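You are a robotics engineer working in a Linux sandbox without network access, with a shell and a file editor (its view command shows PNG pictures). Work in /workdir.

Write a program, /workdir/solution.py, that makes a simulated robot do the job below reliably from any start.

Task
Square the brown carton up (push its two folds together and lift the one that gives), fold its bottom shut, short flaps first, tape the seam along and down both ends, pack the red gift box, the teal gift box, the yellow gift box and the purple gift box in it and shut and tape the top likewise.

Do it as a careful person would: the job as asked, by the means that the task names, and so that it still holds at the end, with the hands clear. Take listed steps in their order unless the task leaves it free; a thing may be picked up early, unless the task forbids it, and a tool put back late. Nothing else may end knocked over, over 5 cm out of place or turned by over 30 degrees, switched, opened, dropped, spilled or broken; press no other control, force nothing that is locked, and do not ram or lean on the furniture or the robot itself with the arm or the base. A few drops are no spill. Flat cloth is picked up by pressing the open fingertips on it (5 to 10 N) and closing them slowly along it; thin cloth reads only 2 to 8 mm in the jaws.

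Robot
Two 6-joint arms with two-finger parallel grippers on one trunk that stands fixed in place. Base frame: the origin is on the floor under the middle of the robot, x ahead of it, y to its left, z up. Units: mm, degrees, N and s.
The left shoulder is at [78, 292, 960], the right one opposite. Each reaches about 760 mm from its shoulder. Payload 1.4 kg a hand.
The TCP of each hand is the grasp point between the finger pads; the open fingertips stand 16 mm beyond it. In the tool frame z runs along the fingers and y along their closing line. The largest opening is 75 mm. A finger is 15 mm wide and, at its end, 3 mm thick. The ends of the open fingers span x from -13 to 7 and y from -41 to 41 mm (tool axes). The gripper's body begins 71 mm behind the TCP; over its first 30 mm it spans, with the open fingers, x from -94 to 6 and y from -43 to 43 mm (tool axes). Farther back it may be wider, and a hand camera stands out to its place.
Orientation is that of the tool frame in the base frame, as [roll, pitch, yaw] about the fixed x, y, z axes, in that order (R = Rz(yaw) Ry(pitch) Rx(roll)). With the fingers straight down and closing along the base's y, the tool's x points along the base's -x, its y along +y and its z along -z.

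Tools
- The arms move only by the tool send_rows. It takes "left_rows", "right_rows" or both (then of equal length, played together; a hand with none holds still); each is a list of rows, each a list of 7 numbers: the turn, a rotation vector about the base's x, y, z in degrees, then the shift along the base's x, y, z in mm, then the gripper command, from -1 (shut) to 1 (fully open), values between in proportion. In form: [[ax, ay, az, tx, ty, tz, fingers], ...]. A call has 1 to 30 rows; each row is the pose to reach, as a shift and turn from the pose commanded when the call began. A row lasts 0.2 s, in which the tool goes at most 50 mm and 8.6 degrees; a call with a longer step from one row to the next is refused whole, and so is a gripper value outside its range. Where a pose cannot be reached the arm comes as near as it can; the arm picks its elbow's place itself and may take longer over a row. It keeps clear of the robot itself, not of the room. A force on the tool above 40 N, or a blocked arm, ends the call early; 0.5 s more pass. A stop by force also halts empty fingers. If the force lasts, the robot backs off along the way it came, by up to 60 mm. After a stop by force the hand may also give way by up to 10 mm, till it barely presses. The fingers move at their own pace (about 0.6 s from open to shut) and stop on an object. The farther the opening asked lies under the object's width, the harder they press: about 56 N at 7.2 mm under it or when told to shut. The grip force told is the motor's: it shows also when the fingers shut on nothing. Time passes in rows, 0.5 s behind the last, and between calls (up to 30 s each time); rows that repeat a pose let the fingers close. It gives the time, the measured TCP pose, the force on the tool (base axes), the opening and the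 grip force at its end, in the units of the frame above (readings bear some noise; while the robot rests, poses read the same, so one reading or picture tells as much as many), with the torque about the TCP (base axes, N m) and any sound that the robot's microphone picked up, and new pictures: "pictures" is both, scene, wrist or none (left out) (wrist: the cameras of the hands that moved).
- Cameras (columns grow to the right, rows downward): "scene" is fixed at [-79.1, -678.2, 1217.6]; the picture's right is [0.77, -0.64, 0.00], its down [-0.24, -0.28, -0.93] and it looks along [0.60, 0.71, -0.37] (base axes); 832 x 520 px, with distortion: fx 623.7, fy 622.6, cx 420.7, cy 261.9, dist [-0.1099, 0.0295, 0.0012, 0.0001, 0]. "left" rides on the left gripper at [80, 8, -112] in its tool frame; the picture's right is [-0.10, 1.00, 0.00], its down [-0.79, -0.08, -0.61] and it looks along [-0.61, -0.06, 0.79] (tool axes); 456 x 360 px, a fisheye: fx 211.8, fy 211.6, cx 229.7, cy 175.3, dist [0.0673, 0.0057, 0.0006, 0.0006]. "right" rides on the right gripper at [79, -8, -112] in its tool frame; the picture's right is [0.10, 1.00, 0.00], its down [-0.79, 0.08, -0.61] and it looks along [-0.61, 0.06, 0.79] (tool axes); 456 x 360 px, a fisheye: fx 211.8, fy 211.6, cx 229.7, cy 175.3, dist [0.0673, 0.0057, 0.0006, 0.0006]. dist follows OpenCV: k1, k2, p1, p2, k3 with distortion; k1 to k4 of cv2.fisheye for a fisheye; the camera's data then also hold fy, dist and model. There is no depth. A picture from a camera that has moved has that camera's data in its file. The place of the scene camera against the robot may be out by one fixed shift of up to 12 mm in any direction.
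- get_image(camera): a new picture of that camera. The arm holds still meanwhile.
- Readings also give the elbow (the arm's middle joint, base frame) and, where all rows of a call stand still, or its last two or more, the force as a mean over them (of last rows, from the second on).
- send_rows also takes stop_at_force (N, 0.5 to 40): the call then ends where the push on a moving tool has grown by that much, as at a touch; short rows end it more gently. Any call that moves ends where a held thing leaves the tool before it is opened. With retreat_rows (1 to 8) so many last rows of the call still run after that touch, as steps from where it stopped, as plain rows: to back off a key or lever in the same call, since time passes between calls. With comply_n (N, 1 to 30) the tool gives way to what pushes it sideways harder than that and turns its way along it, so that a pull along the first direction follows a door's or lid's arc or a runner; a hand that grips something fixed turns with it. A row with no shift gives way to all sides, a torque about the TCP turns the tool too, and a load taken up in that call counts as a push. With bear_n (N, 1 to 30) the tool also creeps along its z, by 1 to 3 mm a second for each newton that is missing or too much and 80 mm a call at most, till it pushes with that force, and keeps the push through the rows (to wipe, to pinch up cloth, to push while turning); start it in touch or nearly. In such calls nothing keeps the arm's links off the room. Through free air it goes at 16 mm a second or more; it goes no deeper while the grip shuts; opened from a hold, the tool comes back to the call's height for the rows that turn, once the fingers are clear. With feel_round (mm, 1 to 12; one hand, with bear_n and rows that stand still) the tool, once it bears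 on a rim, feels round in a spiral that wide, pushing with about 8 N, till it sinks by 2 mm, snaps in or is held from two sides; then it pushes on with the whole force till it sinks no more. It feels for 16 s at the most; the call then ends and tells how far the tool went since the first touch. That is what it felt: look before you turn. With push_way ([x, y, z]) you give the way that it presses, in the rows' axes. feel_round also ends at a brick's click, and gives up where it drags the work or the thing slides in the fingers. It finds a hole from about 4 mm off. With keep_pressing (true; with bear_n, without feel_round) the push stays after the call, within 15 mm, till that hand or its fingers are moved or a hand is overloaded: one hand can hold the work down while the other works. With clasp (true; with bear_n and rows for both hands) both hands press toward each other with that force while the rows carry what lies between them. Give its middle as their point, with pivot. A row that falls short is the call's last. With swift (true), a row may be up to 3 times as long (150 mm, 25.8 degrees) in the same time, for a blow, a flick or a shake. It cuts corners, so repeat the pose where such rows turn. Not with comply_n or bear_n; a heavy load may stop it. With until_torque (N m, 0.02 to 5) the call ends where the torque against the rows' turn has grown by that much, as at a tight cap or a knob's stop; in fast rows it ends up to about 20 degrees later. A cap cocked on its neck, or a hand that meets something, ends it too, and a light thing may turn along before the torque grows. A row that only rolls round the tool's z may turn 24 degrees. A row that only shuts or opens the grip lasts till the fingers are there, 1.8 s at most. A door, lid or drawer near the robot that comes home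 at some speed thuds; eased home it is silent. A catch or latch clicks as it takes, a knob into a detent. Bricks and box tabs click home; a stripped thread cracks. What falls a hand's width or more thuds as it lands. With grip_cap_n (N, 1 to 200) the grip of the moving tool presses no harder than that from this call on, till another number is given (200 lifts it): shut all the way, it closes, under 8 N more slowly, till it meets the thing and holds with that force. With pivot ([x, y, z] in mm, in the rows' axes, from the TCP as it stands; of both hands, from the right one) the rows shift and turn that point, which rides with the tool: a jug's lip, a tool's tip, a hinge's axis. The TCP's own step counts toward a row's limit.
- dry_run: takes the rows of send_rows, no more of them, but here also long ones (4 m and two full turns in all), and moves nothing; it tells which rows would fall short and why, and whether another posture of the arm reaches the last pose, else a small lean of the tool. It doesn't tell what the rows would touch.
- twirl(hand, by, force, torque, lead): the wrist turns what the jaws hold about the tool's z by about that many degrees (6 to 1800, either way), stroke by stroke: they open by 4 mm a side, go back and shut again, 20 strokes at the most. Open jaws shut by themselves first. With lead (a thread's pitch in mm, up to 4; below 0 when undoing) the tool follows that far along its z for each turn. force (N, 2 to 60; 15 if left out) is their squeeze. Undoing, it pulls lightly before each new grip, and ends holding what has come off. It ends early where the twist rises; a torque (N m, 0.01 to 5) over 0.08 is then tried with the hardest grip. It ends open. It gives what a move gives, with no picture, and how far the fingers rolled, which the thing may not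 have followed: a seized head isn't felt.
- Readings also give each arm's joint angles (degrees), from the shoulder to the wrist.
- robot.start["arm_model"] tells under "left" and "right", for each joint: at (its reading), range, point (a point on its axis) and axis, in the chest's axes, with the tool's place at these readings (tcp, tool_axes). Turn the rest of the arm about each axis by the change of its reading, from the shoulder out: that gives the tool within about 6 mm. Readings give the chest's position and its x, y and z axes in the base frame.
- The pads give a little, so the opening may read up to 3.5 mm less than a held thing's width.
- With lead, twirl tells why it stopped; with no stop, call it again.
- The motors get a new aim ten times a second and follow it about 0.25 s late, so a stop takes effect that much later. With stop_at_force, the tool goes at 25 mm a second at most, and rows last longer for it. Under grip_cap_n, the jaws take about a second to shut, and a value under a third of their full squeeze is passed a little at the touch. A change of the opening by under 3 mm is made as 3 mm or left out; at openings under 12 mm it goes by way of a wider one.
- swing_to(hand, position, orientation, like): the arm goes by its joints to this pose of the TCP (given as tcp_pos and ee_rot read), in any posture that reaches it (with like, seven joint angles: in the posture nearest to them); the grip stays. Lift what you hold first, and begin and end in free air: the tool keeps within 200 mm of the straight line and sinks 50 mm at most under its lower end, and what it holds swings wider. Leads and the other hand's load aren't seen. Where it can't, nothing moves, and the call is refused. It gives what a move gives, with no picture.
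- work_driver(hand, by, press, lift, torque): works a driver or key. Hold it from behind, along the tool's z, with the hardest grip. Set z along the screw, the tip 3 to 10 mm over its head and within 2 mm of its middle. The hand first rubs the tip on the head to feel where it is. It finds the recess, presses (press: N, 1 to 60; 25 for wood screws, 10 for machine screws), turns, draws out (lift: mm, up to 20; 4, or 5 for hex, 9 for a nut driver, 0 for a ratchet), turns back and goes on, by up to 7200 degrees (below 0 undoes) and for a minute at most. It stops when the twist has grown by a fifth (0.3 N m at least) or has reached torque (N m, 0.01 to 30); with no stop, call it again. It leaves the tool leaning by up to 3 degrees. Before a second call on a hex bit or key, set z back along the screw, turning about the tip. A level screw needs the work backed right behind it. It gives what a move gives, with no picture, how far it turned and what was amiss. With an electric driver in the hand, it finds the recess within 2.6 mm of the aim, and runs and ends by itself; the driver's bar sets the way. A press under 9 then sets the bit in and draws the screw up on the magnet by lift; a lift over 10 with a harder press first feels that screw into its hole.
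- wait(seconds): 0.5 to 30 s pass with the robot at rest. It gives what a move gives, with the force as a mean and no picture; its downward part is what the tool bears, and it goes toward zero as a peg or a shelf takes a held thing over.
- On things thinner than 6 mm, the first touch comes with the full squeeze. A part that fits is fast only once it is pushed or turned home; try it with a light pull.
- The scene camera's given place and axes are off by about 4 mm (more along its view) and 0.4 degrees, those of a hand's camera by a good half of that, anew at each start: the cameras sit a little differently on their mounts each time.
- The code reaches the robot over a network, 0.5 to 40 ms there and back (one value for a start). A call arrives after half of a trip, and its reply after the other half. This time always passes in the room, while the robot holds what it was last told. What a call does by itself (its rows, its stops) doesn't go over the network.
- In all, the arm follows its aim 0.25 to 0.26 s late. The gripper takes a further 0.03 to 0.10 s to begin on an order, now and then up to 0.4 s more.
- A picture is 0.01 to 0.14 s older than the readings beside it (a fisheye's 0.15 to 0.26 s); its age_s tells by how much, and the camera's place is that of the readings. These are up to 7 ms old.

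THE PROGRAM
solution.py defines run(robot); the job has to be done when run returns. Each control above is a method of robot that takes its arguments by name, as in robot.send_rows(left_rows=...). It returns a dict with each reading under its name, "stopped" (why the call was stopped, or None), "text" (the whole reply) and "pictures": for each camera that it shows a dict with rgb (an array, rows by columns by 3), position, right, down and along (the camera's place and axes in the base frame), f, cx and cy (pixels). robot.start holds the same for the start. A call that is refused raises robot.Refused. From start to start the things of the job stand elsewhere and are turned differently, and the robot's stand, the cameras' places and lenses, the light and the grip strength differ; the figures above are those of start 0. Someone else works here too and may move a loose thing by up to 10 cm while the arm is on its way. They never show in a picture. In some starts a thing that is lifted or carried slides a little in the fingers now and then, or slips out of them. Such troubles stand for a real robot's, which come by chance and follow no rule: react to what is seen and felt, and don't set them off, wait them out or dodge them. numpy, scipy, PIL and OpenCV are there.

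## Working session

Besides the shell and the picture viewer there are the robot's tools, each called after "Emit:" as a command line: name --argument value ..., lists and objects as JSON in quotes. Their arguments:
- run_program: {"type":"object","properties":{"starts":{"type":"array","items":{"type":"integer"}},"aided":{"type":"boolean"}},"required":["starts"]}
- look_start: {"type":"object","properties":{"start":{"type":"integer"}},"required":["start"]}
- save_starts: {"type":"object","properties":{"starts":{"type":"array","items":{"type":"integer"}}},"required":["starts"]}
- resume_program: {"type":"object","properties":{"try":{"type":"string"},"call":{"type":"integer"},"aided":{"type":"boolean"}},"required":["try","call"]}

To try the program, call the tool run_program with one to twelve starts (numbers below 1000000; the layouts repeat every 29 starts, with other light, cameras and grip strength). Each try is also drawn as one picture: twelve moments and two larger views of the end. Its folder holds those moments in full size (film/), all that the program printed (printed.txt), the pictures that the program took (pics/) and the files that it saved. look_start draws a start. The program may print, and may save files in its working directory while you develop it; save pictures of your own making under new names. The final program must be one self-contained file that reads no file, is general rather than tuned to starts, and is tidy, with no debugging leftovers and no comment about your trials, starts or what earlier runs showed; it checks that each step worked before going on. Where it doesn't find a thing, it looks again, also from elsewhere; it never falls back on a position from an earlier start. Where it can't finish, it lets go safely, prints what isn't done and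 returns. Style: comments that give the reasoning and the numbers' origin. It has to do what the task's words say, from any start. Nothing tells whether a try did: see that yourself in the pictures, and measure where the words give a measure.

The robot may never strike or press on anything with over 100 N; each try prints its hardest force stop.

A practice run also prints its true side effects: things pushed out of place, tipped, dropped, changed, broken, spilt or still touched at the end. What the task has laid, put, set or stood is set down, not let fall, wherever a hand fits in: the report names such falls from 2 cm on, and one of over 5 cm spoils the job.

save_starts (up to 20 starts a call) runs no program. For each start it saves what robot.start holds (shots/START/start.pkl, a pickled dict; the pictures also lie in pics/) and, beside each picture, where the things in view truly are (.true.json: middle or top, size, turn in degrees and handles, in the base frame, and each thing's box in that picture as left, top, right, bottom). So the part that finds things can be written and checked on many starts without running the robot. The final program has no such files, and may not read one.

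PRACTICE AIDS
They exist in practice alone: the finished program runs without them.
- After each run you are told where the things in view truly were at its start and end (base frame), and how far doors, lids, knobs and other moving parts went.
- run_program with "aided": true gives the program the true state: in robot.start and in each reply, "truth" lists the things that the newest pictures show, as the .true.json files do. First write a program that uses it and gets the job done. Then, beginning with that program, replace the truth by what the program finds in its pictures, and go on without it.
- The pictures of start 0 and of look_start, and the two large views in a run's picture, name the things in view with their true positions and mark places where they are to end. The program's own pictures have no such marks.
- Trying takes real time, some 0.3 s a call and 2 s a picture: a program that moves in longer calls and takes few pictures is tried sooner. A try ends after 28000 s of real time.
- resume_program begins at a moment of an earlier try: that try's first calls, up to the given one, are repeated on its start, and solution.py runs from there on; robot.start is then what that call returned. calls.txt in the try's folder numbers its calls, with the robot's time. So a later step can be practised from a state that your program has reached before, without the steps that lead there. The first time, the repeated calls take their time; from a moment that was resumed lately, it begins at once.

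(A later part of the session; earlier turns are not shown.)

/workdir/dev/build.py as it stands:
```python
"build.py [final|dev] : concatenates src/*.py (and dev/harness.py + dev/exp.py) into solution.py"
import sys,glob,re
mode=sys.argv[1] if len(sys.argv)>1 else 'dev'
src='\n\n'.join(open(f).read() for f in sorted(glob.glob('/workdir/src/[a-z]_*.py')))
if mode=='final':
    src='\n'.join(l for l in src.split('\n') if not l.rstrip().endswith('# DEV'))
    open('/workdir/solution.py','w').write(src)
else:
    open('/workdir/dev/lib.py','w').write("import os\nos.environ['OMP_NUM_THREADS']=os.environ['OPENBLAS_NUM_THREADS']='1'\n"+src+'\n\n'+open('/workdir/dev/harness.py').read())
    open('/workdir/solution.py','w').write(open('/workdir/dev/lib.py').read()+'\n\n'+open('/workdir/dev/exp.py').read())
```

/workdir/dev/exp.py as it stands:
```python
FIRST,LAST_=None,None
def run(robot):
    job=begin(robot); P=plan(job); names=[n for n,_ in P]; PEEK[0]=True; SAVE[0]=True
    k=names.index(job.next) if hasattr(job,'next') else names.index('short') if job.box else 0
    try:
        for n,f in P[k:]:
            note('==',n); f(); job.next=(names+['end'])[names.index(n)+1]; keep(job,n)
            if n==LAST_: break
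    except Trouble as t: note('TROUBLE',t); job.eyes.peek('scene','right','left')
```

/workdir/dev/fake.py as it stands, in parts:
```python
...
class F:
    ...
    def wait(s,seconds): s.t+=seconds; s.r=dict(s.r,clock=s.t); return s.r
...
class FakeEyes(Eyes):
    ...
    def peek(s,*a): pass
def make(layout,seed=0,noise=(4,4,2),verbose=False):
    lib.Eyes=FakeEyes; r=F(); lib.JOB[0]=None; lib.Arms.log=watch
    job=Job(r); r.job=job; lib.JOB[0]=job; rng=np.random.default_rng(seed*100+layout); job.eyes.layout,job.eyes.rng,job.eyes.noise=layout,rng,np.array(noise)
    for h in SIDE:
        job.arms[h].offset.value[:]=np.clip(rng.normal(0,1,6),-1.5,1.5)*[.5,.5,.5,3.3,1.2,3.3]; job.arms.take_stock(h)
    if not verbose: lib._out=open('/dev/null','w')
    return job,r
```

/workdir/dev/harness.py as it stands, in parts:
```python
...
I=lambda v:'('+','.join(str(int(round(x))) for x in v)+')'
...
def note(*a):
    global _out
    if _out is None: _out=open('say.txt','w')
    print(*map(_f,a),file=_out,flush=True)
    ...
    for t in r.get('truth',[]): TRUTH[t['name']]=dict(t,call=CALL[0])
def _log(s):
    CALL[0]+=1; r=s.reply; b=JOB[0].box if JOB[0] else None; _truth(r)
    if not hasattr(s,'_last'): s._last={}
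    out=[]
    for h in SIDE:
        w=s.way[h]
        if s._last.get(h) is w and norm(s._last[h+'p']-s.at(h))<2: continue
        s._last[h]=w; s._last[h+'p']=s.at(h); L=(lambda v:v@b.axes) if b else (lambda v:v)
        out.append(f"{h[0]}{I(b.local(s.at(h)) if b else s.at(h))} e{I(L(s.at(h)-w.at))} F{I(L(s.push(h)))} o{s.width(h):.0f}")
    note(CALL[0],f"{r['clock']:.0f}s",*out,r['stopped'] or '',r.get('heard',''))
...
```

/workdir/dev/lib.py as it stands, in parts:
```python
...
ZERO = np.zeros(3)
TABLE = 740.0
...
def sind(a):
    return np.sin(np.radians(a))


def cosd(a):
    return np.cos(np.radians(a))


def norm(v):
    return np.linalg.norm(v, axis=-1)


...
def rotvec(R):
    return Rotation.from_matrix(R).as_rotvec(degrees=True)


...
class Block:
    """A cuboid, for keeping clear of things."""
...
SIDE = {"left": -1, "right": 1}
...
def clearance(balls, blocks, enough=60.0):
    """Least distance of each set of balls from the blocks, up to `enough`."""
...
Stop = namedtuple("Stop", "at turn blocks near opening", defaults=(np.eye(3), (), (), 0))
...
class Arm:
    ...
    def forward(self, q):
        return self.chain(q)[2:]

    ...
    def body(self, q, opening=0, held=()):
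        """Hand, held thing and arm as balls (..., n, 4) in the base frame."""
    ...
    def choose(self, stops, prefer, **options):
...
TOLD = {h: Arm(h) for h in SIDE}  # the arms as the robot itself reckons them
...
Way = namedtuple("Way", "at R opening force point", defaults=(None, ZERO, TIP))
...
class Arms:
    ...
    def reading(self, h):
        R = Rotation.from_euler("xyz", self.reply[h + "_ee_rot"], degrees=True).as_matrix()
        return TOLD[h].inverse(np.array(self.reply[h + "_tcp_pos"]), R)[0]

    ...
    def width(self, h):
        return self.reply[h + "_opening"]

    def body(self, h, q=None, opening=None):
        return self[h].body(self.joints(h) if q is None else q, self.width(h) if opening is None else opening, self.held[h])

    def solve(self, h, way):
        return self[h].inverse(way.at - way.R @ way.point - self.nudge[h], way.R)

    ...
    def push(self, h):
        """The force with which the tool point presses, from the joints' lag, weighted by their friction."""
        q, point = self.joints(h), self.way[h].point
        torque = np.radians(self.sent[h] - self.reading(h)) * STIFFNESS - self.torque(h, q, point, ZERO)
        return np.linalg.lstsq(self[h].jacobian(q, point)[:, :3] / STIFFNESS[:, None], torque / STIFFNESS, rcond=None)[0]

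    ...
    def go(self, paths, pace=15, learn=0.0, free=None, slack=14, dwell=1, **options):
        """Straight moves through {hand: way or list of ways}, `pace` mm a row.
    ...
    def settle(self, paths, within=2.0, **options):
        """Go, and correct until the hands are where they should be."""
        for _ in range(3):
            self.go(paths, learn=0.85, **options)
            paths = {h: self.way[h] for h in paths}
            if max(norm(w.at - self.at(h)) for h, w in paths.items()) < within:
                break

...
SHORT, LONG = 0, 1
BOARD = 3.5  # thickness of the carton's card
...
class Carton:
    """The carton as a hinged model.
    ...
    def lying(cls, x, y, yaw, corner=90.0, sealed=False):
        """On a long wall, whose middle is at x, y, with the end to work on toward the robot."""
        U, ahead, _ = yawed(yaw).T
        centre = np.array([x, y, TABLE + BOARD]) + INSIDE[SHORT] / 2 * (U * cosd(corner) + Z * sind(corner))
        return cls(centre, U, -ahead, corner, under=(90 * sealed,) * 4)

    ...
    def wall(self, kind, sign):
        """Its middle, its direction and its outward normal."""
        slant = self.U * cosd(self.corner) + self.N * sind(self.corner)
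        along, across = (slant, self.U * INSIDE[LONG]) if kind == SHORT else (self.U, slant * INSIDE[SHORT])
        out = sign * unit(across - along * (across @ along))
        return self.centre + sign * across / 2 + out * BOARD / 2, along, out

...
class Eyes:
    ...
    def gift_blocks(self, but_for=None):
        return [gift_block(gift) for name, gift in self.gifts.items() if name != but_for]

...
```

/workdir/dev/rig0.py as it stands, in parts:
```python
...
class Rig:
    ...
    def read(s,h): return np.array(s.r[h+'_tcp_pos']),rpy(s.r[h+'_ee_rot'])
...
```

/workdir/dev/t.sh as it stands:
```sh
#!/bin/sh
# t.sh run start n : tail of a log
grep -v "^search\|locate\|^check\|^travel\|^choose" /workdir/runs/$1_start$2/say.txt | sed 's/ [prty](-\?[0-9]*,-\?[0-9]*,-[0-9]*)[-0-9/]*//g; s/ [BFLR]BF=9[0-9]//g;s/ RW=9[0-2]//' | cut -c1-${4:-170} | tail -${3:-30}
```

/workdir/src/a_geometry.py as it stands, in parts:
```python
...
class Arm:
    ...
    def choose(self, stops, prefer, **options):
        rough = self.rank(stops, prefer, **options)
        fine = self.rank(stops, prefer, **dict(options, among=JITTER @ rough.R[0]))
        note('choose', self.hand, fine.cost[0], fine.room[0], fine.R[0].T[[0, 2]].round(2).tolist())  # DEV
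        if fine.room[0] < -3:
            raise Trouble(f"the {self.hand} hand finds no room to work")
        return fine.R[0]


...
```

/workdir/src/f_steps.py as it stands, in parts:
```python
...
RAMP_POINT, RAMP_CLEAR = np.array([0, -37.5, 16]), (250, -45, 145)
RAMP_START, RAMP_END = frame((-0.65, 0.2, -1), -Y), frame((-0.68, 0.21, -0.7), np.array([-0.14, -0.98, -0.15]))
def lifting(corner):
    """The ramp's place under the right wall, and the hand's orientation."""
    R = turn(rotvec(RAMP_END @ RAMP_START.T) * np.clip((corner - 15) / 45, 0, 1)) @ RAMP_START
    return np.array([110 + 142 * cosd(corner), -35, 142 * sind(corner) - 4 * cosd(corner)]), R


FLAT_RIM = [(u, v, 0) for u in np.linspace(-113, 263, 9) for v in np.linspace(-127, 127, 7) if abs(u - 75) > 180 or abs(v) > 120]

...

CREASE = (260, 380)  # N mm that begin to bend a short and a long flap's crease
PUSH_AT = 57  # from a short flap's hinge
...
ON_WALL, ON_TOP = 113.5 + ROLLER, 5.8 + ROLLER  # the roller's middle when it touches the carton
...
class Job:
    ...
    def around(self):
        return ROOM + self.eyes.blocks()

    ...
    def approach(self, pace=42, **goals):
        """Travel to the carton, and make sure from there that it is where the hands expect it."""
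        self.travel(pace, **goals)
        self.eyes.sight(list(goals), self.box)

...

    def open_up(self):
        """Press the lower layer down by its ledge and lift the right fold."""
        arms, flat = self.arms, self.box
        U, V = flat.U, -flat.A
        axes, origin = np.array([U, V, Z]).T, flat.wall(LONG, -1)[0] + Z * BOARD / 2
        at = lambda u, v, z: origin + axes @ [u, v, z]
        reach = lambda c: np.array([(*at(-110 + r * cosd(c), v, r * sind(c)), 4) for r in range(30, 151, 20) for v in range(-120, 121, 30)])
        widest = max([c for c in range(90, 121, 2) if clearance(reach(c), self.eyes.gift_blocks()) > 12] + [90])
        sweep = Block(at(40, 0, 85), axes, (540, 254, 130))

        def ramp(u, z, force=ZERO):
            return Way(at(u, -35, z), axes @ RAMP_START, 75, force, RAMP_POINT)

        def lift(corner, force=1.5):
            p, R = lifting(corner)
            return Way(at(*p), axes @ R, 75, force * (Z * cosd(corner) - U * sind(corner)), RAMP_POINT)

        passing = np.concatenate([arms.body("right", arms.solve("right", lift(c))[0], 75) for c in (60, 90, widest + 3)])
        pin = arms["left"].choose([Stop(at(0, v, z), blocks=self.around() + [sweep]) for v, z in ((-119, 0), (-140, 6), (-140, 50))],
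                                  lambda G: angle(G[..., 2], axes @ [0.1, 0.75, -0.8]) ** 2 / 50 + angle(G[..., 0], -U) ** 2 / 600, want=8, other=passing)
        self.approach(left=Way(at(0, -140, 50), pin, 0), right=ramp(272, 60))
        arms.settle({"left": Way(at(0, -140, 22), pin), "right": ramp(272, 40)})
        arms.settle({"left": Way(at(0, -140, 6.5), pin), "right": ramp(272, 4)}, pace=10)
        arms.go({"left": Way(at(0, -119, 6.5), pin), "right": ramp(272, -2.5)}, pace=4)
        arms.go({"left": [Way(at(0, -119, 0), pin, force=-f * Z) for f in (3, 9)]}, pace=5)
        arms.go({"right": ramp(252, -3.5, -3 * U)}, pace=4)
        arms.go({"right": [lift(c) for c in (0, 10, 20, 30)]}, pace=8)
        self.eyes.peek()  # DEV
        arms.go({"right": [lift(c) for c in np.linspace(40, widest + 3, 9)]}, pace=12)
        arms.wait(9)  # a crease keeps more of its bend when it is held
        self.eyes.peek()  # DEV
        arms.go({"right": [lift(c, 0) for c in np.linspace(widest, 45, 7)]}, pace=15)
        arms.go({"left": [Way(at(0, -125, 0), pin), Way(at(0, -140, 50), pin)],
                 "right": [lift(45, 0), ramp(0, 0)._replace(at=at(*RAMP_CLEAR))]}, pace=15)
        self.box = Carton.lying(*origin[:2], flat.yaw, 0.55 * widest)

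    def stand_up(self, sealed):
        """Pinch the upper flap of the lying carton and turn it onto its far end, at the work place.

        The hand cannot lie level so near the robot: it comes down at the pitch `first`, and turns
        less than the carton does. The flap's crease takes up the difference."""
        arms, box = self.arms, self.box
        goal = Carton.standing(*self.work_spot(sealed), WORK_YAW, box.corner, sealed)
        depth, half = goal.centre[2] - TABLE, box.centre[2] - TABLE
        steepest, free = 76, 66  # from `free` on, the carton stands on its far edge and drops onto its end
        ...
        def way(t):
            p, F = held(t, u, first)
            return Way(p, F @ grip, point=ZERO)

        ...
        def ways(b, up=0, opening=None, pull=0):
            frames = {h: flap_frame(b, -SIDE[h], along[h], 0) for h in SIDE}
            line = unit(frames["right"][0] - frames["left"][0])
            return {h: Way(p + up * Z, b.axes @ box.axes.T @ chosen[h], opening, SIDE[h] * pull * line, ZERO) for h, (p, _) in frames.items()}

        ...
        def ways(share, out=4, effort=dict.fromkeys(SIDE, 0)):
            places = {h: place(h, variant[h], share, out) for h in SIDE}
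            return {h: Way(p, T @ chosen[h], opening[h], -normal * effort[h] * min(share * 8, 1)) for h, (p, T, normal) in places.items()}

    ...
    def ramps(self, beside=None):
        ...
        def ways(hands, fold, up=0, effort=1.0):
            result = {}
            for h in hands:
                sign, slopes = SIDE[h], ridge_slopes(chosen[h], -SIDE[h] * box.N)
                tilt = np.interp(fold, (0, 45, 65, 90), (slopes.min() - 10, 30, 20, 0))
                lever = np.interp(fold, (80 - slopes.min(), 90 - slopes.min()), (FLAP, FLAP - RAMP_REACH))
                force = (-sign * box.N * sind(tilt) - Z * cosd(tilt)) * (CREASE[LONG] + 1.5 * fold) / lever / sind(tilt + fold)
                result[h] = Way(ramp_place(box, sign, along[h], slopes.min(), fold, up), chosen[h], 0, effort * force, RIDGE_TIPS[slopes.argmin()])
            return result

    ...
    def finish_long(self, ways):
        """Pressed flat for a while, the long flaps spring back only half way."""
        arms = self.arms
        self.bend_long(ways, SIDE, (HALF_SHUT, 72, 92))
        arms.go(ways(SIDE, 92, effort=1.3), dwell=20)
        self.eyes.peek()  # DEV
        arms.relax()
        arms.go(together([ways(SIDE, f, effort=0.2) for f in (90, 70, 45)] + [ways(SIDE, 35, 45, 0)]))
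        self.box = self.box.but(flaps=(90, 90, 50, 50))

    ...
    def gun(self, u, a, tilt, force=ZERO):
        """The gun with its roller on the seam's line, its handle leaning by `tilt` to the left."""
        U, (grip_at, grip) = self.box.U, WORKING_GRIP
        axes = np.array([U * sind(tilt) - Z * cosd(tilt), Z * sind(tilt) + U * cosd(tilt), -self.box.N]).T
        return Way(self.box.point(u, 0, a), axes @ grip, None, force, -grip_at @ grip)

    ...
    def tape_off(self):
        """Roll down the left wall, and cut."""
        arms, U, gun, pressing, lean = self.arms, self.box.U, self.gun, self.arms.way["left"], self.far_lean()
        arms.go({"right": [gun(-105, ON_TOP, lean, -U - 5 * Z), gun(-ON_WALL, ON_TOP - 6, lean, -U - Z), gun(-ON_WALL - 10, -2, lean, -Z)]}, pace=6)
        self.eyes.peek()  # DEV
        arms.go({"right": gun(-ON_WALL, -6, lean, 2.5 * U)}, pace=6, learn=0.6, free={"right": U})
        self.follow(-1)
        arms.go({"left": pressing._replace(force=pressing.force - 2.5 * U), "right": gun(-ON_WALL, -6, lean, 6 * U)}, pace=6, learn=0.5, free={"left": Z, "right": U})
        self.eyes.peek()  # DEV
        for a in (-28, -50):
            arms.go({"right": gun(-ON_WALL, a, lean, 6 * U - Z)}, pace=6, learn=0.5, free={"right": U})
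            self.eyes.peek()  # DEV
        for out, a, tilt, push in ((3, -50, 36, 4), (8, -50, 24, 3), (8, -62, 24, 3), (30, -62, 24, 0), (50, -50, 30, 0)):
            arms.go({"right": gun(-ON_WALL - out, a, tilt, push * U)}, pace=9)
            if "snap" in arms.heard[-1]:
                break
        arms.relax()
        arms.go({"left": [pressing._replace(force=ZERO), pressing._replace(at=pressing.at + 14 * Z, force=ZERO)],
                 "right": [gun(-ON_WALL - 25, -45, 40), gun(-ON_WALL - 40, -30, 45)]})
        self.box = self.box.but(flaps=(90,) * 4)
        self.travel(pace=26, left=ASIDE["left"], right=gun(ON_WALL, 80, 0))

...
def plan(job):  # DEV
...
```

View /workdir/dev/z.png

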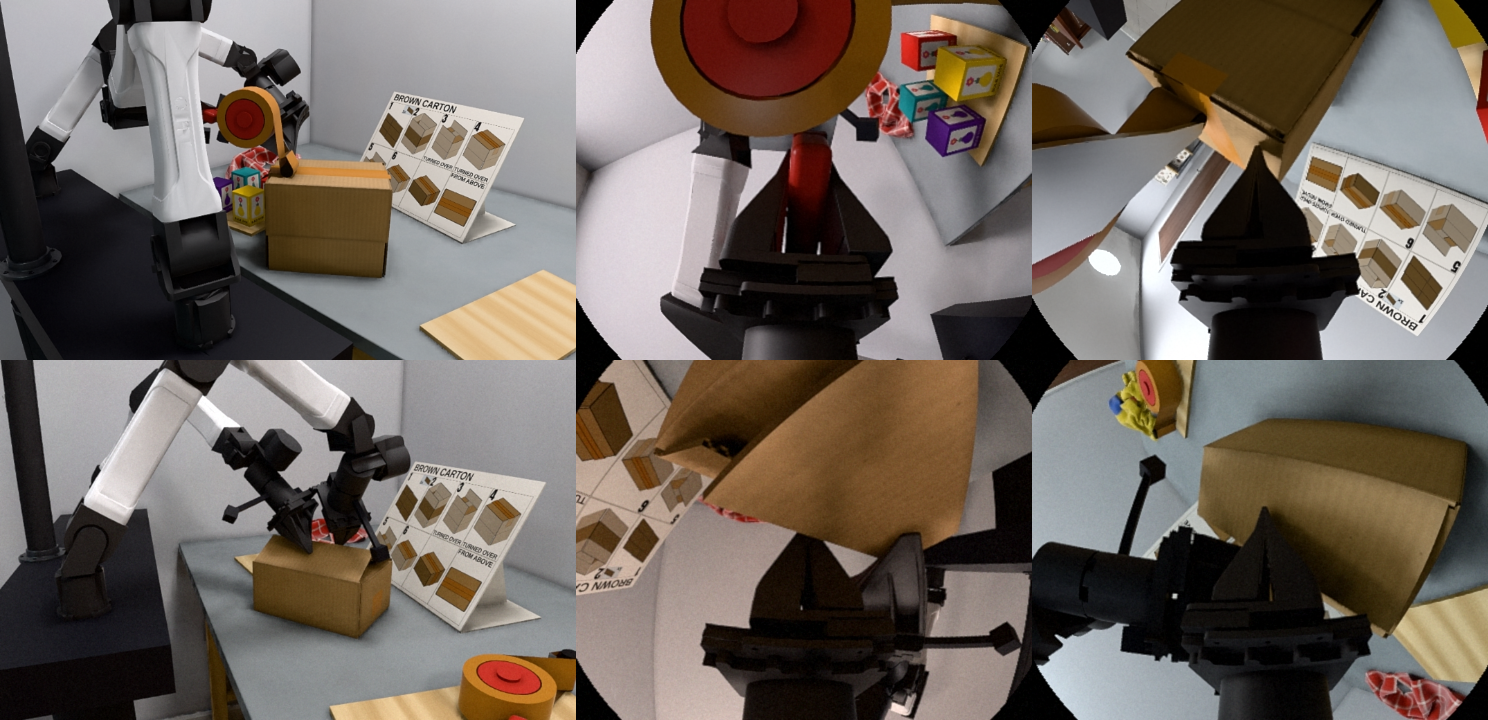

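```bash
cd /workdir; python3 - <<'E'
p='src/f_steps.py'; s=open(p).read()
a=s.index("    def open_up(self):"); b=s.index("    def stand_up(self")
s=s[:a]+'''    def open_up(self):
        """Push the right fold toward the left one and lift it, while the left hand keeps the lower layer down.

        The lower layer shows only as a ledge of 4 mm. Only a steep finger holds on that, and a steep
        hand is in the rising flaps' way: so the carton is first opened a little, and the gap that it
        keeps lets a slanting finger in."""
        arms, flat = self.arms, self.box
        U, V = flat.U, -flat.A
        axes, origin = np.array([U, V, Z]).T, flat.wall(LONG, -1)[0] + Z * BOARD / 2
        at = lambda u, v, z: origin + axes @ [u, v, z]
        reach = lambda c: np.array([(*at(-110 + r * cosd(c), v, r * sind(c)), 4) for r in range(30, 151, 20) for v in range(-120, 121, 30)])
        widest = max([c for c in range(90, 121, 2) if clearance(reach(c), self.eyes.gift_blocks()) > 12] + [90])

        def ramp(u, z, force=ZERO):
            return Way(at(u, -35, z), axes @ RAMP_START, 75, force, RAMP_POINT)

        def lift(corner, force=1.5):
            p, R = lifting(corner)
            return Way(at(*p), axes @ R, 75, force * (Z * cosd(corner) - U * sind(corner)), RAMP_POINT)

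        def pin(lean, inmost, corner):
            """Chooses the left hand's orientation; returns a function for its ways."""
            sweep = Block(at(40, 0, 0), axes, (540, 254, 300 * sind(min(corner, 90)) + 7))
            passing = np.concatenate([arms.body("right", arms.solve("right", lift(c))[0], 75) for c in np.linspace(corner / 2, corner, 3)])
            R = arms["left"].choose([Stop(at(PIN_AT, v, z), blocks=self.around(), near=[sweep]) for v, z in ((inmost, 0), (-142, 0), (-142, 50))],
                                    lambda G: (np.degrees(np.arctan2(G[..., 2] @ V, -G[..., 2, 2])) - lean) ** 2 / 4 + 150 * (G[..., 1] @ U) ** 2
                                    + 8 * (G[..., 2] @ U) ** 2, want=5, other=passing)
            return lambda v, z, force=0: Way(at(PIN_AT, v, z), R, 0, force * (0.2 * V - Z))

        steep, slanting = pin(24, -126, AJAR), pin(45, -114, widest + 3)
        self.approach(left=steep(-142, 50), right=ramp(272, 60))
        arms.settle({"left": steep(-142, 20), "right": ramp(272, 40)})
        arms.go({"left": steep(-142, 4), "right": ramp(272, 8)}, pace=10, learn=0.8)
        arms.go({"left": steep(-142, -BOARD, 3), "right": ramp(272, 0, -2 * Z)}, pace=5, dwell=2)
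        arms.nudge["left"] = arms.nudge["left"] + Z * (TABLE - arms.at("left")[2])
        note('touch', arms.nudge["left"])  # DEV
        arms.settle({"left": steep(-138, 3.5)}, within=1.5, pace=5)
        arms.go({"left": steep(-124, 3.5)}, pace=4)  # against the upper flap's edge, which pushes the carton a little
        arms.go({"left": [steep(-121, 0, 1), steep(-121, 0, 4), steep(-121, 0, 9)]}, pace=4)
        note('ledge', arms.at("left")[2] - TABLE)  # DEV
        arms.go({"right": ramp(252, 0, -1.5 * Z - 4 * U)}, pace=4)
        arms.go({"right": [lift(c) for c in np.linspace(0, AJAR, 4)]}, pace=8, learn=0.8)
        arms.go({"right": lift(AJAR)}, dwell=20)
        self.eyes.peek()  # DEV
        arms.go({"right": [lift(c, 0) for c in np.linspace(AJAR, 3, 4)]}, pace=12)
        self.eyes.peek()  # DEV

        arms.go({"left": [steep(-121, 0), steep(-142, 12), slanting(-142, 12)]})
        arms.settle({"left": slanting(-138, 5)}, pace=8)
        arms.go({"left": [slanting(-116, 4), slanting(-114, 0, 3), slanting(-114, 0, 9)]}, pace=5)
        note('ledge', arms.at("left")[2] - TABLE)  # DEV
        arms.go({"right": [lift(c) for c in (10, 20, 30)]}, pace=10)
        self.eyes.peek()  # DEV
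        arms.go({"right": [lift(c) for c in np.linspace(40, widest + 3, 9)]}, pace=12)
        arms.wait(9)  # a crease keeps more of its bend when it is held
        self.eyes.peek()  # DEV
        arms.go({"right": [lift(c, 0) for c in np.linspace(widest, 45, 7)]}, pace=15)
        arms.go({"left": [slanting(-118, 2), slanting(-142, 50)], "right": [lift(45, 0), ramp(0, 0)._replace(at=at(*RAMP_CLEAR))]}, pace=15)
        self.box = Carton.lying(*(origin + 6 * V)[:2], flat.yaw, 0.6 * widest)

'''+s[b:]
s=s.replace("FLAT_RIM = ","PIN_AT, AJAR = 18, 34  # the left hand's place along the ledge, and the corner angle of the first lift\nFLAT_RIM = ")
s=s.replace("(CREASE[LONG] + 1.5 * fold) / lever","CREASE[LONG] / lever").replace("CREASE = (260, 380)  # N mm that begin to bend","CREASE = (260, 395)  # N mm that bend")
s=s.replace("arms.go(ways(SIDE, 92, effort=1.3), dwell=20)","arms.go(ways(SIDE, 92, effort=1.35), dwell=20)")
s=s.replace("""        arms.go({"right": [gun(-105, ON_TOP, lean, -U - 5 * Z), gun(-ON_WALL, ON_TOP - 6, lean, -U - Z), gun(-ON_WALL - 10, -2, lean, -Z)]}, pace=6)
        self.eyes.peek()  # DEV
        arms.go({"right": gun(-ON_WALL, -6, lean, 2.5 * U)}, pace=6, learn=0.6, free={"right": U})
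""","""        arms.nudge["right"] = arms.nudge["right"] + Z * (arms.way["right"].at - arms.at("right"))[2]  # the roller is known to be on the top
        arms.go({"right": [gun(-105, ON_TOP, lean, -U - 5 * Z), gun(-ON_WALL, ON_TOP - 6, lean, -U - Z), gun(-ON_WALL - 10, -10, lean, -Z)]}, pace=6)
        self.eyes.peek()  # DEV
        arms.go({"right": gun(-ON_WALL, -12, lean, 2.5 * U - Z)}, pace=6, learn=0.6, free={"right": U})  # higher, it would roll back over the corner
""").replace("""gun(-ON_WALL, -6, lean, 6 * U)}""","""gun(-ON_WALL, -14, lean, 6 * U - Z)}""").replace("for a in (-28, -50):","for a in (-32, -50):")
open(p,'w').write(s)
p='dev/harness.py'; s=open(p).read()
s=s.replace("""F{I(L(s.push(h)))} o{s.width(h):.0f}")""","""F{I(L(s.push(h)))} o{s.width(h):.0f}"+lagtxt(s,h))""").replace("def _log(s):","""def lagtxt(s,h):
    (p,R),(q,S)=TOLD[h].forward(s.sent[h]),TOLD[h].forward(s.reading(h)); a=norm(rotvec(R@S.T))
    return f' L{norm(p-q):.0f}/{a:.0f}' if a>11 or norm(p-q)>60 else ''
def _log(s):""")
open(p,'w').write(s)
E
python3 dev/build.py; cat > dev/some.py <<'E'
"some.py last_step pattern [layouts]: offline up to a step, showing the notes that match"
from fake import *
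import io,re
def one(i):
    job,r=make(i,int(os.environ.get('SEED',0))); lib._out=o=io.StringIO(); res=''
    for n,f in plan(job):
        r.low={}
        if n==sys.argv[1]: o.truncate(0); o.seek(0)
        try: f()
        except Trouble as t: res=f'**{n} {t}'; break
        if n==sys.argv[1]: break
    return f'{i} '+' | '.join(l[:int(os.environ.get('W',90))] for l in o.getvalue().split('\n') if re.match(sys.argv[2],l))+' '+res+' '+' '.join(f'{k}{v}' for k,v in r.low.items() if v<6 and k[0]!='b')
from multiprocessing import Pool
with Pool(2) as p:
    for s in p.imap(one,eval('['+sys.argv[3]+']') if len(sys.argv)>3 else range(29)): print(s,flush=True)
E
cd dev; W=72 python3 some.py open choose
```

```text
0 choose left 0.6 3.4 [[-0.23 0.97 -0.08] [0.43 0.02 -0.9]] | choose left 0.1 5.7 [[-0.28 0.96 0.04] [0.68 0.22 -0.7]]  mr2 cr2
1 choose left 0.7 2.9 [[0.19 0.98 -0.1] [0.39 -0.17 -0.9]] | choose left 0.0 13.1 [[0.14 0.99 -0] [0.7 -0.1 -0.71]]  ml2 cl2
2 choose left 1.6 2.8 [[0.02 0.99 -0.15] [0.43 -0.15 -0.89]] | choose left 1.6 3.4 [[-0.04 0.99 -0.13] [0.69 -0.07 -0.72]]  ml2 cl2 mr4 cr4
3 choose left 0.5 3.3 [[0.21 0.98 -0.04] [0.4 -0.12 -0.91]] | choose left 6.7 -1.2 [[0 0.99 0.12] [0.69 0.08 -0.72]]  ml5 cl5 ol3 ol10
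4 choose left 0.9 2.6 [[0.1 0.99 -0.12] [0.4 -0.15 -0.9]] | choose left 0.1 12.9 [[0.09 1 -0.04] [0.71 -0.09 -0.7]]  
5 choose left 1.0 3.7 [[-0.2 0.97 -0.12] [0.45 -0.02 -0.9]] | choose left 0.1 11.8 [[-0.19 0.98 -0.05] [0.7 0.1 -0.7]]  
6 choose left 0.5 3.3 [[0.21 0.98 -0.04] [0.4 -0.12 -0.91]] | choose left 1.2 3.2 [[0.11 0.99 0.02] [0.69 -0.07 -0.72]]  ol5
7 choose left 1.7 2.4 [[0.01 0.98 -0.2] [0.44 -0.18 -0.88]] | choose left 13.4 2.4 [[-0.09 0.98 -0.17] [0.63 -0.08 -0.77]]  ml4 cl4 mr4 cr4 ol4
8 choose left 0.5 3.3 [[0.21 0.98 -0.04] [0.4 -0.12 -0.91]] | choose left 0.4 3.6 [[0.13 0.99 0.05] [0.7 -0.05 -0.71]]  ml5 cl5 ol4
9 choose left 2.0 2.8 [[0.12 0.97 -0.2] [0.42 -0.23 -0.88]] | choose left 0.5 12.5 [[0.11 0.98 -0.16] [0.69 -0.19 -0.7]]  mr3 cr3
10 choose left 0.8 2.8 [[-0.02 0.99 -0.11] [0.42 -0.09 -0.9]] | choose left 0.1 13.0 [[-0.03 1 -0.04] [0.71 -0 -0.71]]  mr5 cr5
11 choose left 0.6 3.3 [[0.21 0.98 -0.04] [0.4 -0.12 -0.91]] | choose left 0.0 13.1 [[0.14 0.99 -0] [0.7 -0.1 -0.71]]  ml5 cl5 mr1 cr1
12 choose left 0.9 2.8 [[0.15 0.98 -0.12] [0.4 -0.17 -0.9]] | choose left 41.5 -3.4 [[0.07 0.87 -0.49] [0.5 -0.46 -0.74]] **open the left hand finds no room to work 
13 choose left 1.3 3.3 [[0.19 0.97 -0.14] [0.41 -0.2 -0.89]] | choose left 0.1 12.8 [[0.14 0.99 -0.07] [0.7 -0.15 -0.7]]  
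14 choose left 2.7 2.1 [[0.15 0.96 -0.24] [0.41 -0.29 -0.87]] | choose left 0.2 12.6 [[0.18 0.98 -0.11] [0.69 -0.21 -0.7]]  ml2 cl2 mr3 cr3
15 choose left 2.5 1.8 [[0.17 0.96 -0.22] [0.4 -0.28 -0.87]] | choose left 1.0 4.4 [[0.12 0.97 -0.19] [0.68 -0.22 -0.7]]  ml5 cl5
16 choose left 0.5 3.5 [[-0.05 1 -0.02] [0.42 0 -0.91]] | choose left 7.3 0.0 [[-0.16 0.98 0.1] [0.64 0.18 -0.74]]  mr4 cr4 ol2
17 choose left 0.5 3.3 [[0.17 0.98 -0.05] [0.4 -0.12 -0.91]] | choose left 3.8 1.7 [[0.03 1 0.03] [0.68 0.01 -0.73]]  ml3 cl2 ol4
18 choose left 0.7 3.7 [[-0.02 1 -0.09] [0.43 -0.07 -0.9]] | choose left 0.0 13.0 [[-0.03 1 -0.04] [0.71 -0 -0.71]]  ml3 cl3
19 choose left 0.5 3.3 [[0.17 0.98 -0.05] [0.4 -0.12 -0.91]] | choose left 21.6 -0.9 [[0.22 0.84 -0.49] [0.49 -0.53 -0.69]]  ml5 cl4 ol4
20 choose left 0.6 3.5 [[0.12 0.99 -0.03] [0.42 -0.08 -0.91]] | choose left 22.0 -1.6 [[-0.02 1 -0.09] [0.61 -0.06 -0.79]]  ol3 ol1-1
21 choose left 1.6 2.1 [[-0.17 0.97 -0.18] [0.45 -0.08 -0.89]] | choose left 1.8 4.9 [[-0.18 0.97 -0.15] [0.69 0.01 -0.72]]  mr2 cr2
22 choose left 0.6 3.0 [[0.25 0.97 -0.03] [0.39 -0.13 -0.91]] | choose left 0.1 12.9 [[0.34 0.94 -0.07] [0.65 -0.29 -0.7]]  ml5 cl4 mr4 cr4
23 choose left 1.5 3.6 [[0.15 0.98 -0.15] [0.42 -0.2 -0.89]] | choose left 7.3 1.7 [[0.23 0.9 -0.38] [0.58 -0.44 -0.68]]  ml2 cl2 ol4
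24 choose left 0.6 3.7 [[0.2 0.98 -0.06] [0.41 -0.14 -0.9]] | choose left 14.5 0.5 [[0.32 0.82 -0.48] [0.47 -0.57 -0.67]]  mr2 cr2 ol4
25 choose left 0.5 3.5 [[0.33 0.94 -0.05] [0.38 -0.18 -0.91]] | choose left 0.1 7.2 [[0.34 0.94 -0.01] [0.67 -0.25 -0.7]]  ml2 cl2
26 choose left 0.5 3.4 [[-0.18 0.98 -0.05] [0.42 0.03 -0.91]] | choose left 0.1 6.4 [[-0.13 0.99 -0.07] [0.71 0.05 -0.7]]  
27 choose left 0.8 2.9 [[0.15 0.98 -0.12] [0.4 -0.17 -0.9]] | choose left 29.4 -4.0 [[0.23 0.79 -0.56] [0.46 -0.6 -0.65]] **open the left hand finds no room to work 
28 choose left 0.9 2.9 [[0.06 0.99 -0.13] [0.41 -0.15 -0.9]] | choose left 13.2 -1.0 [[-0.09 0.99 -0.08] [0.64 -0 -0.77]]  ml5 cl5 mr5 cr5 ol5 ol12
```

```bash
cd /workdir; python3 - <<'E'
p='src/f_steps.py'; s=open(p).read()
s=s.replace("def pin(lean, inmost, corner):","def pin(lean, inmost, corner, strict):").replace("""- lean) ** 2 / 4 + 150 * (G[..., 1] @ U) ** 2
                                    + 8 * (G[..., 2] @ U) ** 2, want=5, other=passing)""","""- lean) ** 2 * strict / 4
                                    + 150 * strict * (G[..., 1] @ U) ** 2 + 8 * (G[..., 2] @ U) ** 2, want=6, other=passing)""")
s=s.replace("pin(24, -126, AJAR), pin(45, -114, widest + 3)","pin(24, -126, AJAR, 1), pin(45, -116, widest + 3, 0.06)")
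open(p,'w').write(s)
E
python3 dev/build.py; cd dev; W=72 python3 some.py open choose 3,7,12,16,19,20,23,24,27,28
```

```text
3 choose left 1.0 3.7 [[0.19 0.98 -0.02] [0.42 -0.09 -0.9]] | choose left 1.4 5.8 [[0.36 0.88 -0.31] [0.52 -0.46 -0.71]]  ml5 cl5
7 choose left 2.4 3.3 [[0.02 0.99 -0.17] [0.44 -0.16 -0.88]] | choose left 1.3 6.0 [[-0.08 0.98 -0.21] [0.61 -0.12 -0.78]]  ml4 cl4 mr4 cr4
12 choose left 1.4 4.2 [[0.13 0.99 -0.07] [0.42 -0.12 -0.9]] | choose left 10.1 -1.6 [[0.07 0.94 -0.32] [0.51 -0.31 -0.8]]  ol2 ol1-1
16 choose left 1.0 3.5 [[-0.05 1 -0.02] [0.42 0 -0.91]] | choose left 1.0 5.4 [[-0.07 1 -0.03] [0.6 0.02 -0.8]]  mr4 cr4
19 choose left 1.1 3.3 [[0.17 0.98 -0.05] [0.4 -0.12 -0.91]] | choose left 3.4 3.0 [[0.15 0.9 -0.4] [0.51 -0.42 -0.75]]  ml5 cl4
20 choose left 1.0 3.6 [[0.1 0.99 -0.05] [0.42 -0.09 -0.91]] | choose left 3.2 2.7 [[0.06 0.95 -0.31] [0.56 -0.29 -0.78]]  ol5
23 choose left 2.0 3.6 [[0.15 0.98 -0.15] [0.42 -0.2 -0.89]] | choose left 0.6 6.0 [[0.06 0.98 -0.17] [0.63 -0.16 -0.76]]  ml2 cl2
24 choose left 1.0 3.7 [[0.2 0.98 -0.06] [0.41 -0.14 -0.9]] | choose left 2.1 4.6 [[0.19 0.93 -0.32] [0.52 -0.37 -0.77]]  mr2 cr2
27 choose left 1.3 4.2 [[0.13 0.99 -0.07] [0.42 -0.12 -0.9]] | choose left 6.9 0.3 [[0.07 0.88 -0.47] [0.52 -0.44 -0.74]]  ml3 cl3 mr2 cr2
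28 choose left 1.3 3.8 [[0.03 0.99 -0.1] [0.43 -0.1 -0.9]] | choose left 1.2 5.2 [[-0.01 1 0.01] [0.59 0.01 -0.81]]  ml5 cl5 mr5 cr5
```

```bash
cd /workdir; sed -i 's/if fine.room\[0\] < -3:/if fine.room[0] < -5:/' src/a_geometry.py; sed -i 's/^FIRST,LAST_=.*/FIRST,LAST_=None,"open"/' dev/exp.py; python3 dev/build.py; for s in 58 60 61 64 65; do echo $s $(grep KEPT runs/076_start$s/say.txt | awk '{print $3":"$6}'); done
```

```text
58 survey:41 shift:42
60 survey:41 shift:80 open:104 stand:124 square:148 short:173 long:193 station:209 take:217 on:243
61 survey:41 shift:55
64 survey:41 shift:42
65 survey:41 shift:66 open:91 stand:112 square:136 short:162 long:182 station:196 take:205 on:231 off:245 put:258 tip:278 up:299 pack0:336 pack1:372 pack2:407 pack3:443
```

Emit:
resume_program --try "076_start58" --call 42 --aided true

```text
start 58: the program ran to its end; ended at 99 s after 17 calls; force stops 0; side effects: carton right is still touched; carton front bottom is still touched; picture: runs/077_start58/film.png
truly, at the start (base frame, mm): brown carton middle [458.0, -33.0, 742.0], turned -75.0 degrees; red gift box middle [521.0, 204.0, 786.0], turned 104.0 degrees; brown carton inside top [415.0, -45.0, 818.0], turned -75.0 degrees; teal gift box middle [502.0, 303.0, 786.0], turned 97.0 degrees; yellow gift box middle [422.0, 186.0, 786.0], turned 99.0 degrees; purple gift box middle [404.0, 285.0, 786.0], turned 106.0 degrees; brown carton left bottom flap middle [366.0, -21.0, 748.0], turned to 0.0 degrees (shut 90.0, open 0.0); brown carton front bottom flap middle [372.0, -56.0, 742.0], turned to 0.0 degrees (shut 90.0, open 0.0); gift board middle [462.0, 244.0, 744.0], turned 101.0 degrees; brown carton left wall middle [448.0,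 1.0, 748.0], turned to 2.0 degrees (shut 90.0, open 0.0); brown carton back bottom flap middle [411.0, -201.0, 751.0], turned to 0.0 degrees (shut 90.0, open 0.0); brown carton right bottom flap middle [424.0, -234.0, 744.0], turned to -0.0 degrees (shut 90.0, open 0.0); brown carton back wall middle [497.0, -177.0, 751.0], turned to 178.0 degrees (shut 90.0, open 0.0); brown carton left top flap middle [530.0, 23.0, 748.0], turned to 0.0 degrees (shut 90.0, open 0.0); brown carton front top flap middle [543.0, -10.0, 742.0], turned to 0.0 degrees (shut 90.0, open 0.0); brown carton right wall middle [506.0, -212.0, 744.0], turned to 2.0 degrees (shut 90.0, open 0.0)
truly, at the end (base frame, mm): brown carton middle [458.0, -28.0, 743.0], turned -74.0 degrees; red gift box middle [521.0, 204.0, 786.0], turned 104.0 degrees; brown carton inside top [414.0, -41.0, 819.0], turned -74.0 degrees; teal gift box middle [502.0, 303.0, 786.0], turned 97.0 degrees; yellow gift box middle [422.0, 186.0, 786.0], turned 99.0 degrees; purple gift box middle [404.0, 285.0, 786.0], turned 106.0 degrees; brown carton front bottom flap middle [372.0, -53.0, 742.0], turned to -0.3 degrees (shut 90.0, open 0.0); brown carton left bottom flap middle [363.0, -9.0, 781.0], turned to 0.0 degrees (shut 90.0, open 0.0); brown carton right wall middle [508.0, -198.0, 778.0], turned to 27.6 degrees (shut 90.0, open 0.0); brown carton right bottom flap middle [426.0, -222.0, 777.0], turned to -0.0 degrees (shut 90.0, open 0.0); brown carton back wall middle [495.0, -155.0, 816.0], turned to 152.4 degrees (shut 90.0, open 0.0); brown carton back bottom flap middle [409.0, -181.0, 816.0], turned to 0.0 degrees (shut 90.0, open 0.0); brown carton right top flap middle [589.0, -174.0, 779.0], turned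 to -0.0 degrees (shut 90.0, open 0.0); brown carton left wall middle [445.0, 15.0, 781.0], turned to 27.6 degrees (shut 90.0, open 0.0); brown carton back top flap middle [580.0, -130.0, 817.0], turned to 0.0 degrees (shut 90.0, open 0.0); red tape gun middle [525.0, -437.0, 777.0], turned -1.0 degrees
truly, parts that move: brown carton left bottom flap turns from 90 (shut) to 0 (open) degrees: 0 at the start, 0 to 0 on the way, 0 at the end; brown carton front bottom flap turns from 90 (shut) to 0 (open) degrees: 0 at the start, -0.3 to 0 on the way, -0.3 at the end; brown carton left wall turns from 90 (shut) to 0 (open) degrees: 2 at the start, 2 to 27.6 on the way, 27.6 at the end; brown carton back bottom flap turns from 90 (shut) to 0 (open) degrees: 0 at the start, 0 to 0 on the way, 0 at the end; brown carton right bottom flap turns from 90 (shut) to 0 (open) degrees: -0 at the start, -0 to -0 on the way, -0 at the end; brown carton back wall turns from 90 (shut) to 0 (open) degrees: 178 at the start, 152.4 to 178 on the way, 152.4 at the end; brown carton left top flap turns from 90 (shut) to 0 (open) degrees: 0 at the start, 0 to 0 on the way, 0 at the end; brown carton front top flap turns from 90 (shut) to 0 (open) degrees: 0 at the start, 0 to 0 on the way, 0 at the end
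```

```bash
cd /workdir; dev/t.sh 077 58 42
```

```text
== open
43 78s l(-56,49,96) e(1,1,0) F(0,-1,-1) o0 e(1,3,1) F(0,-1,0) o75  
sight [-0.   0.1 -0.   2.2 -0.6 -2. ] [ 0.1 -0.   0.1 -0.9 -1.3  0.9] [ 0.   0.  -0.1  0.   0.   0.   0.   0. ] 92 143
46 80s l(-56,20,94) e(1,3,-1) F(0,-1,-1) o0 e(2,4,0) F(-1,-1,0) o75  
47 81s l(-57,17,95) e(0,0,-1) F(0,0,-1) o0 e(1,0,0) F(-1,-1,0) o75  
48 82s l(-57,2,95) e(0,1,0) F(0,-1,-1) o0 e(0,1,0) F(-1,-1,0) o75  
49 84s l(-61,-8,96) e(-4,-2,1) F(0,-3,-1) o0 e(-1,0,1) F(-1,-3,0) o75  
touch [ 2.2 -0.6 -0.1]
50 86s l(-59,-3,95) e(-2,-4,4) F(0,0,0) o0  
51 87s l(-58,-2,92) e(-1,-3,1) F(0,1,0) o0  
52 88s l(-56,1,91) e(1,0,-1) F(0,1,0) o0  
53 89s l(-58,2,77) e(-1,1,0) F(0,0,0) o0  
54 92s l(-56,-3,75) e(1,0,1) F(0,-8,-2) o0  
ledge 3.7
55 96s e(8,1,0) F(-5,-4,-1) o75  
56 99s l(-58,-3,74) e(-1,0,0) F(0,-8,-2) o0 e(12,-10,-5) F(-3,3,1) o75  
TROUBLE something is in the right hand's way
      (476,-92,780)y-74 RW=28 t0
```

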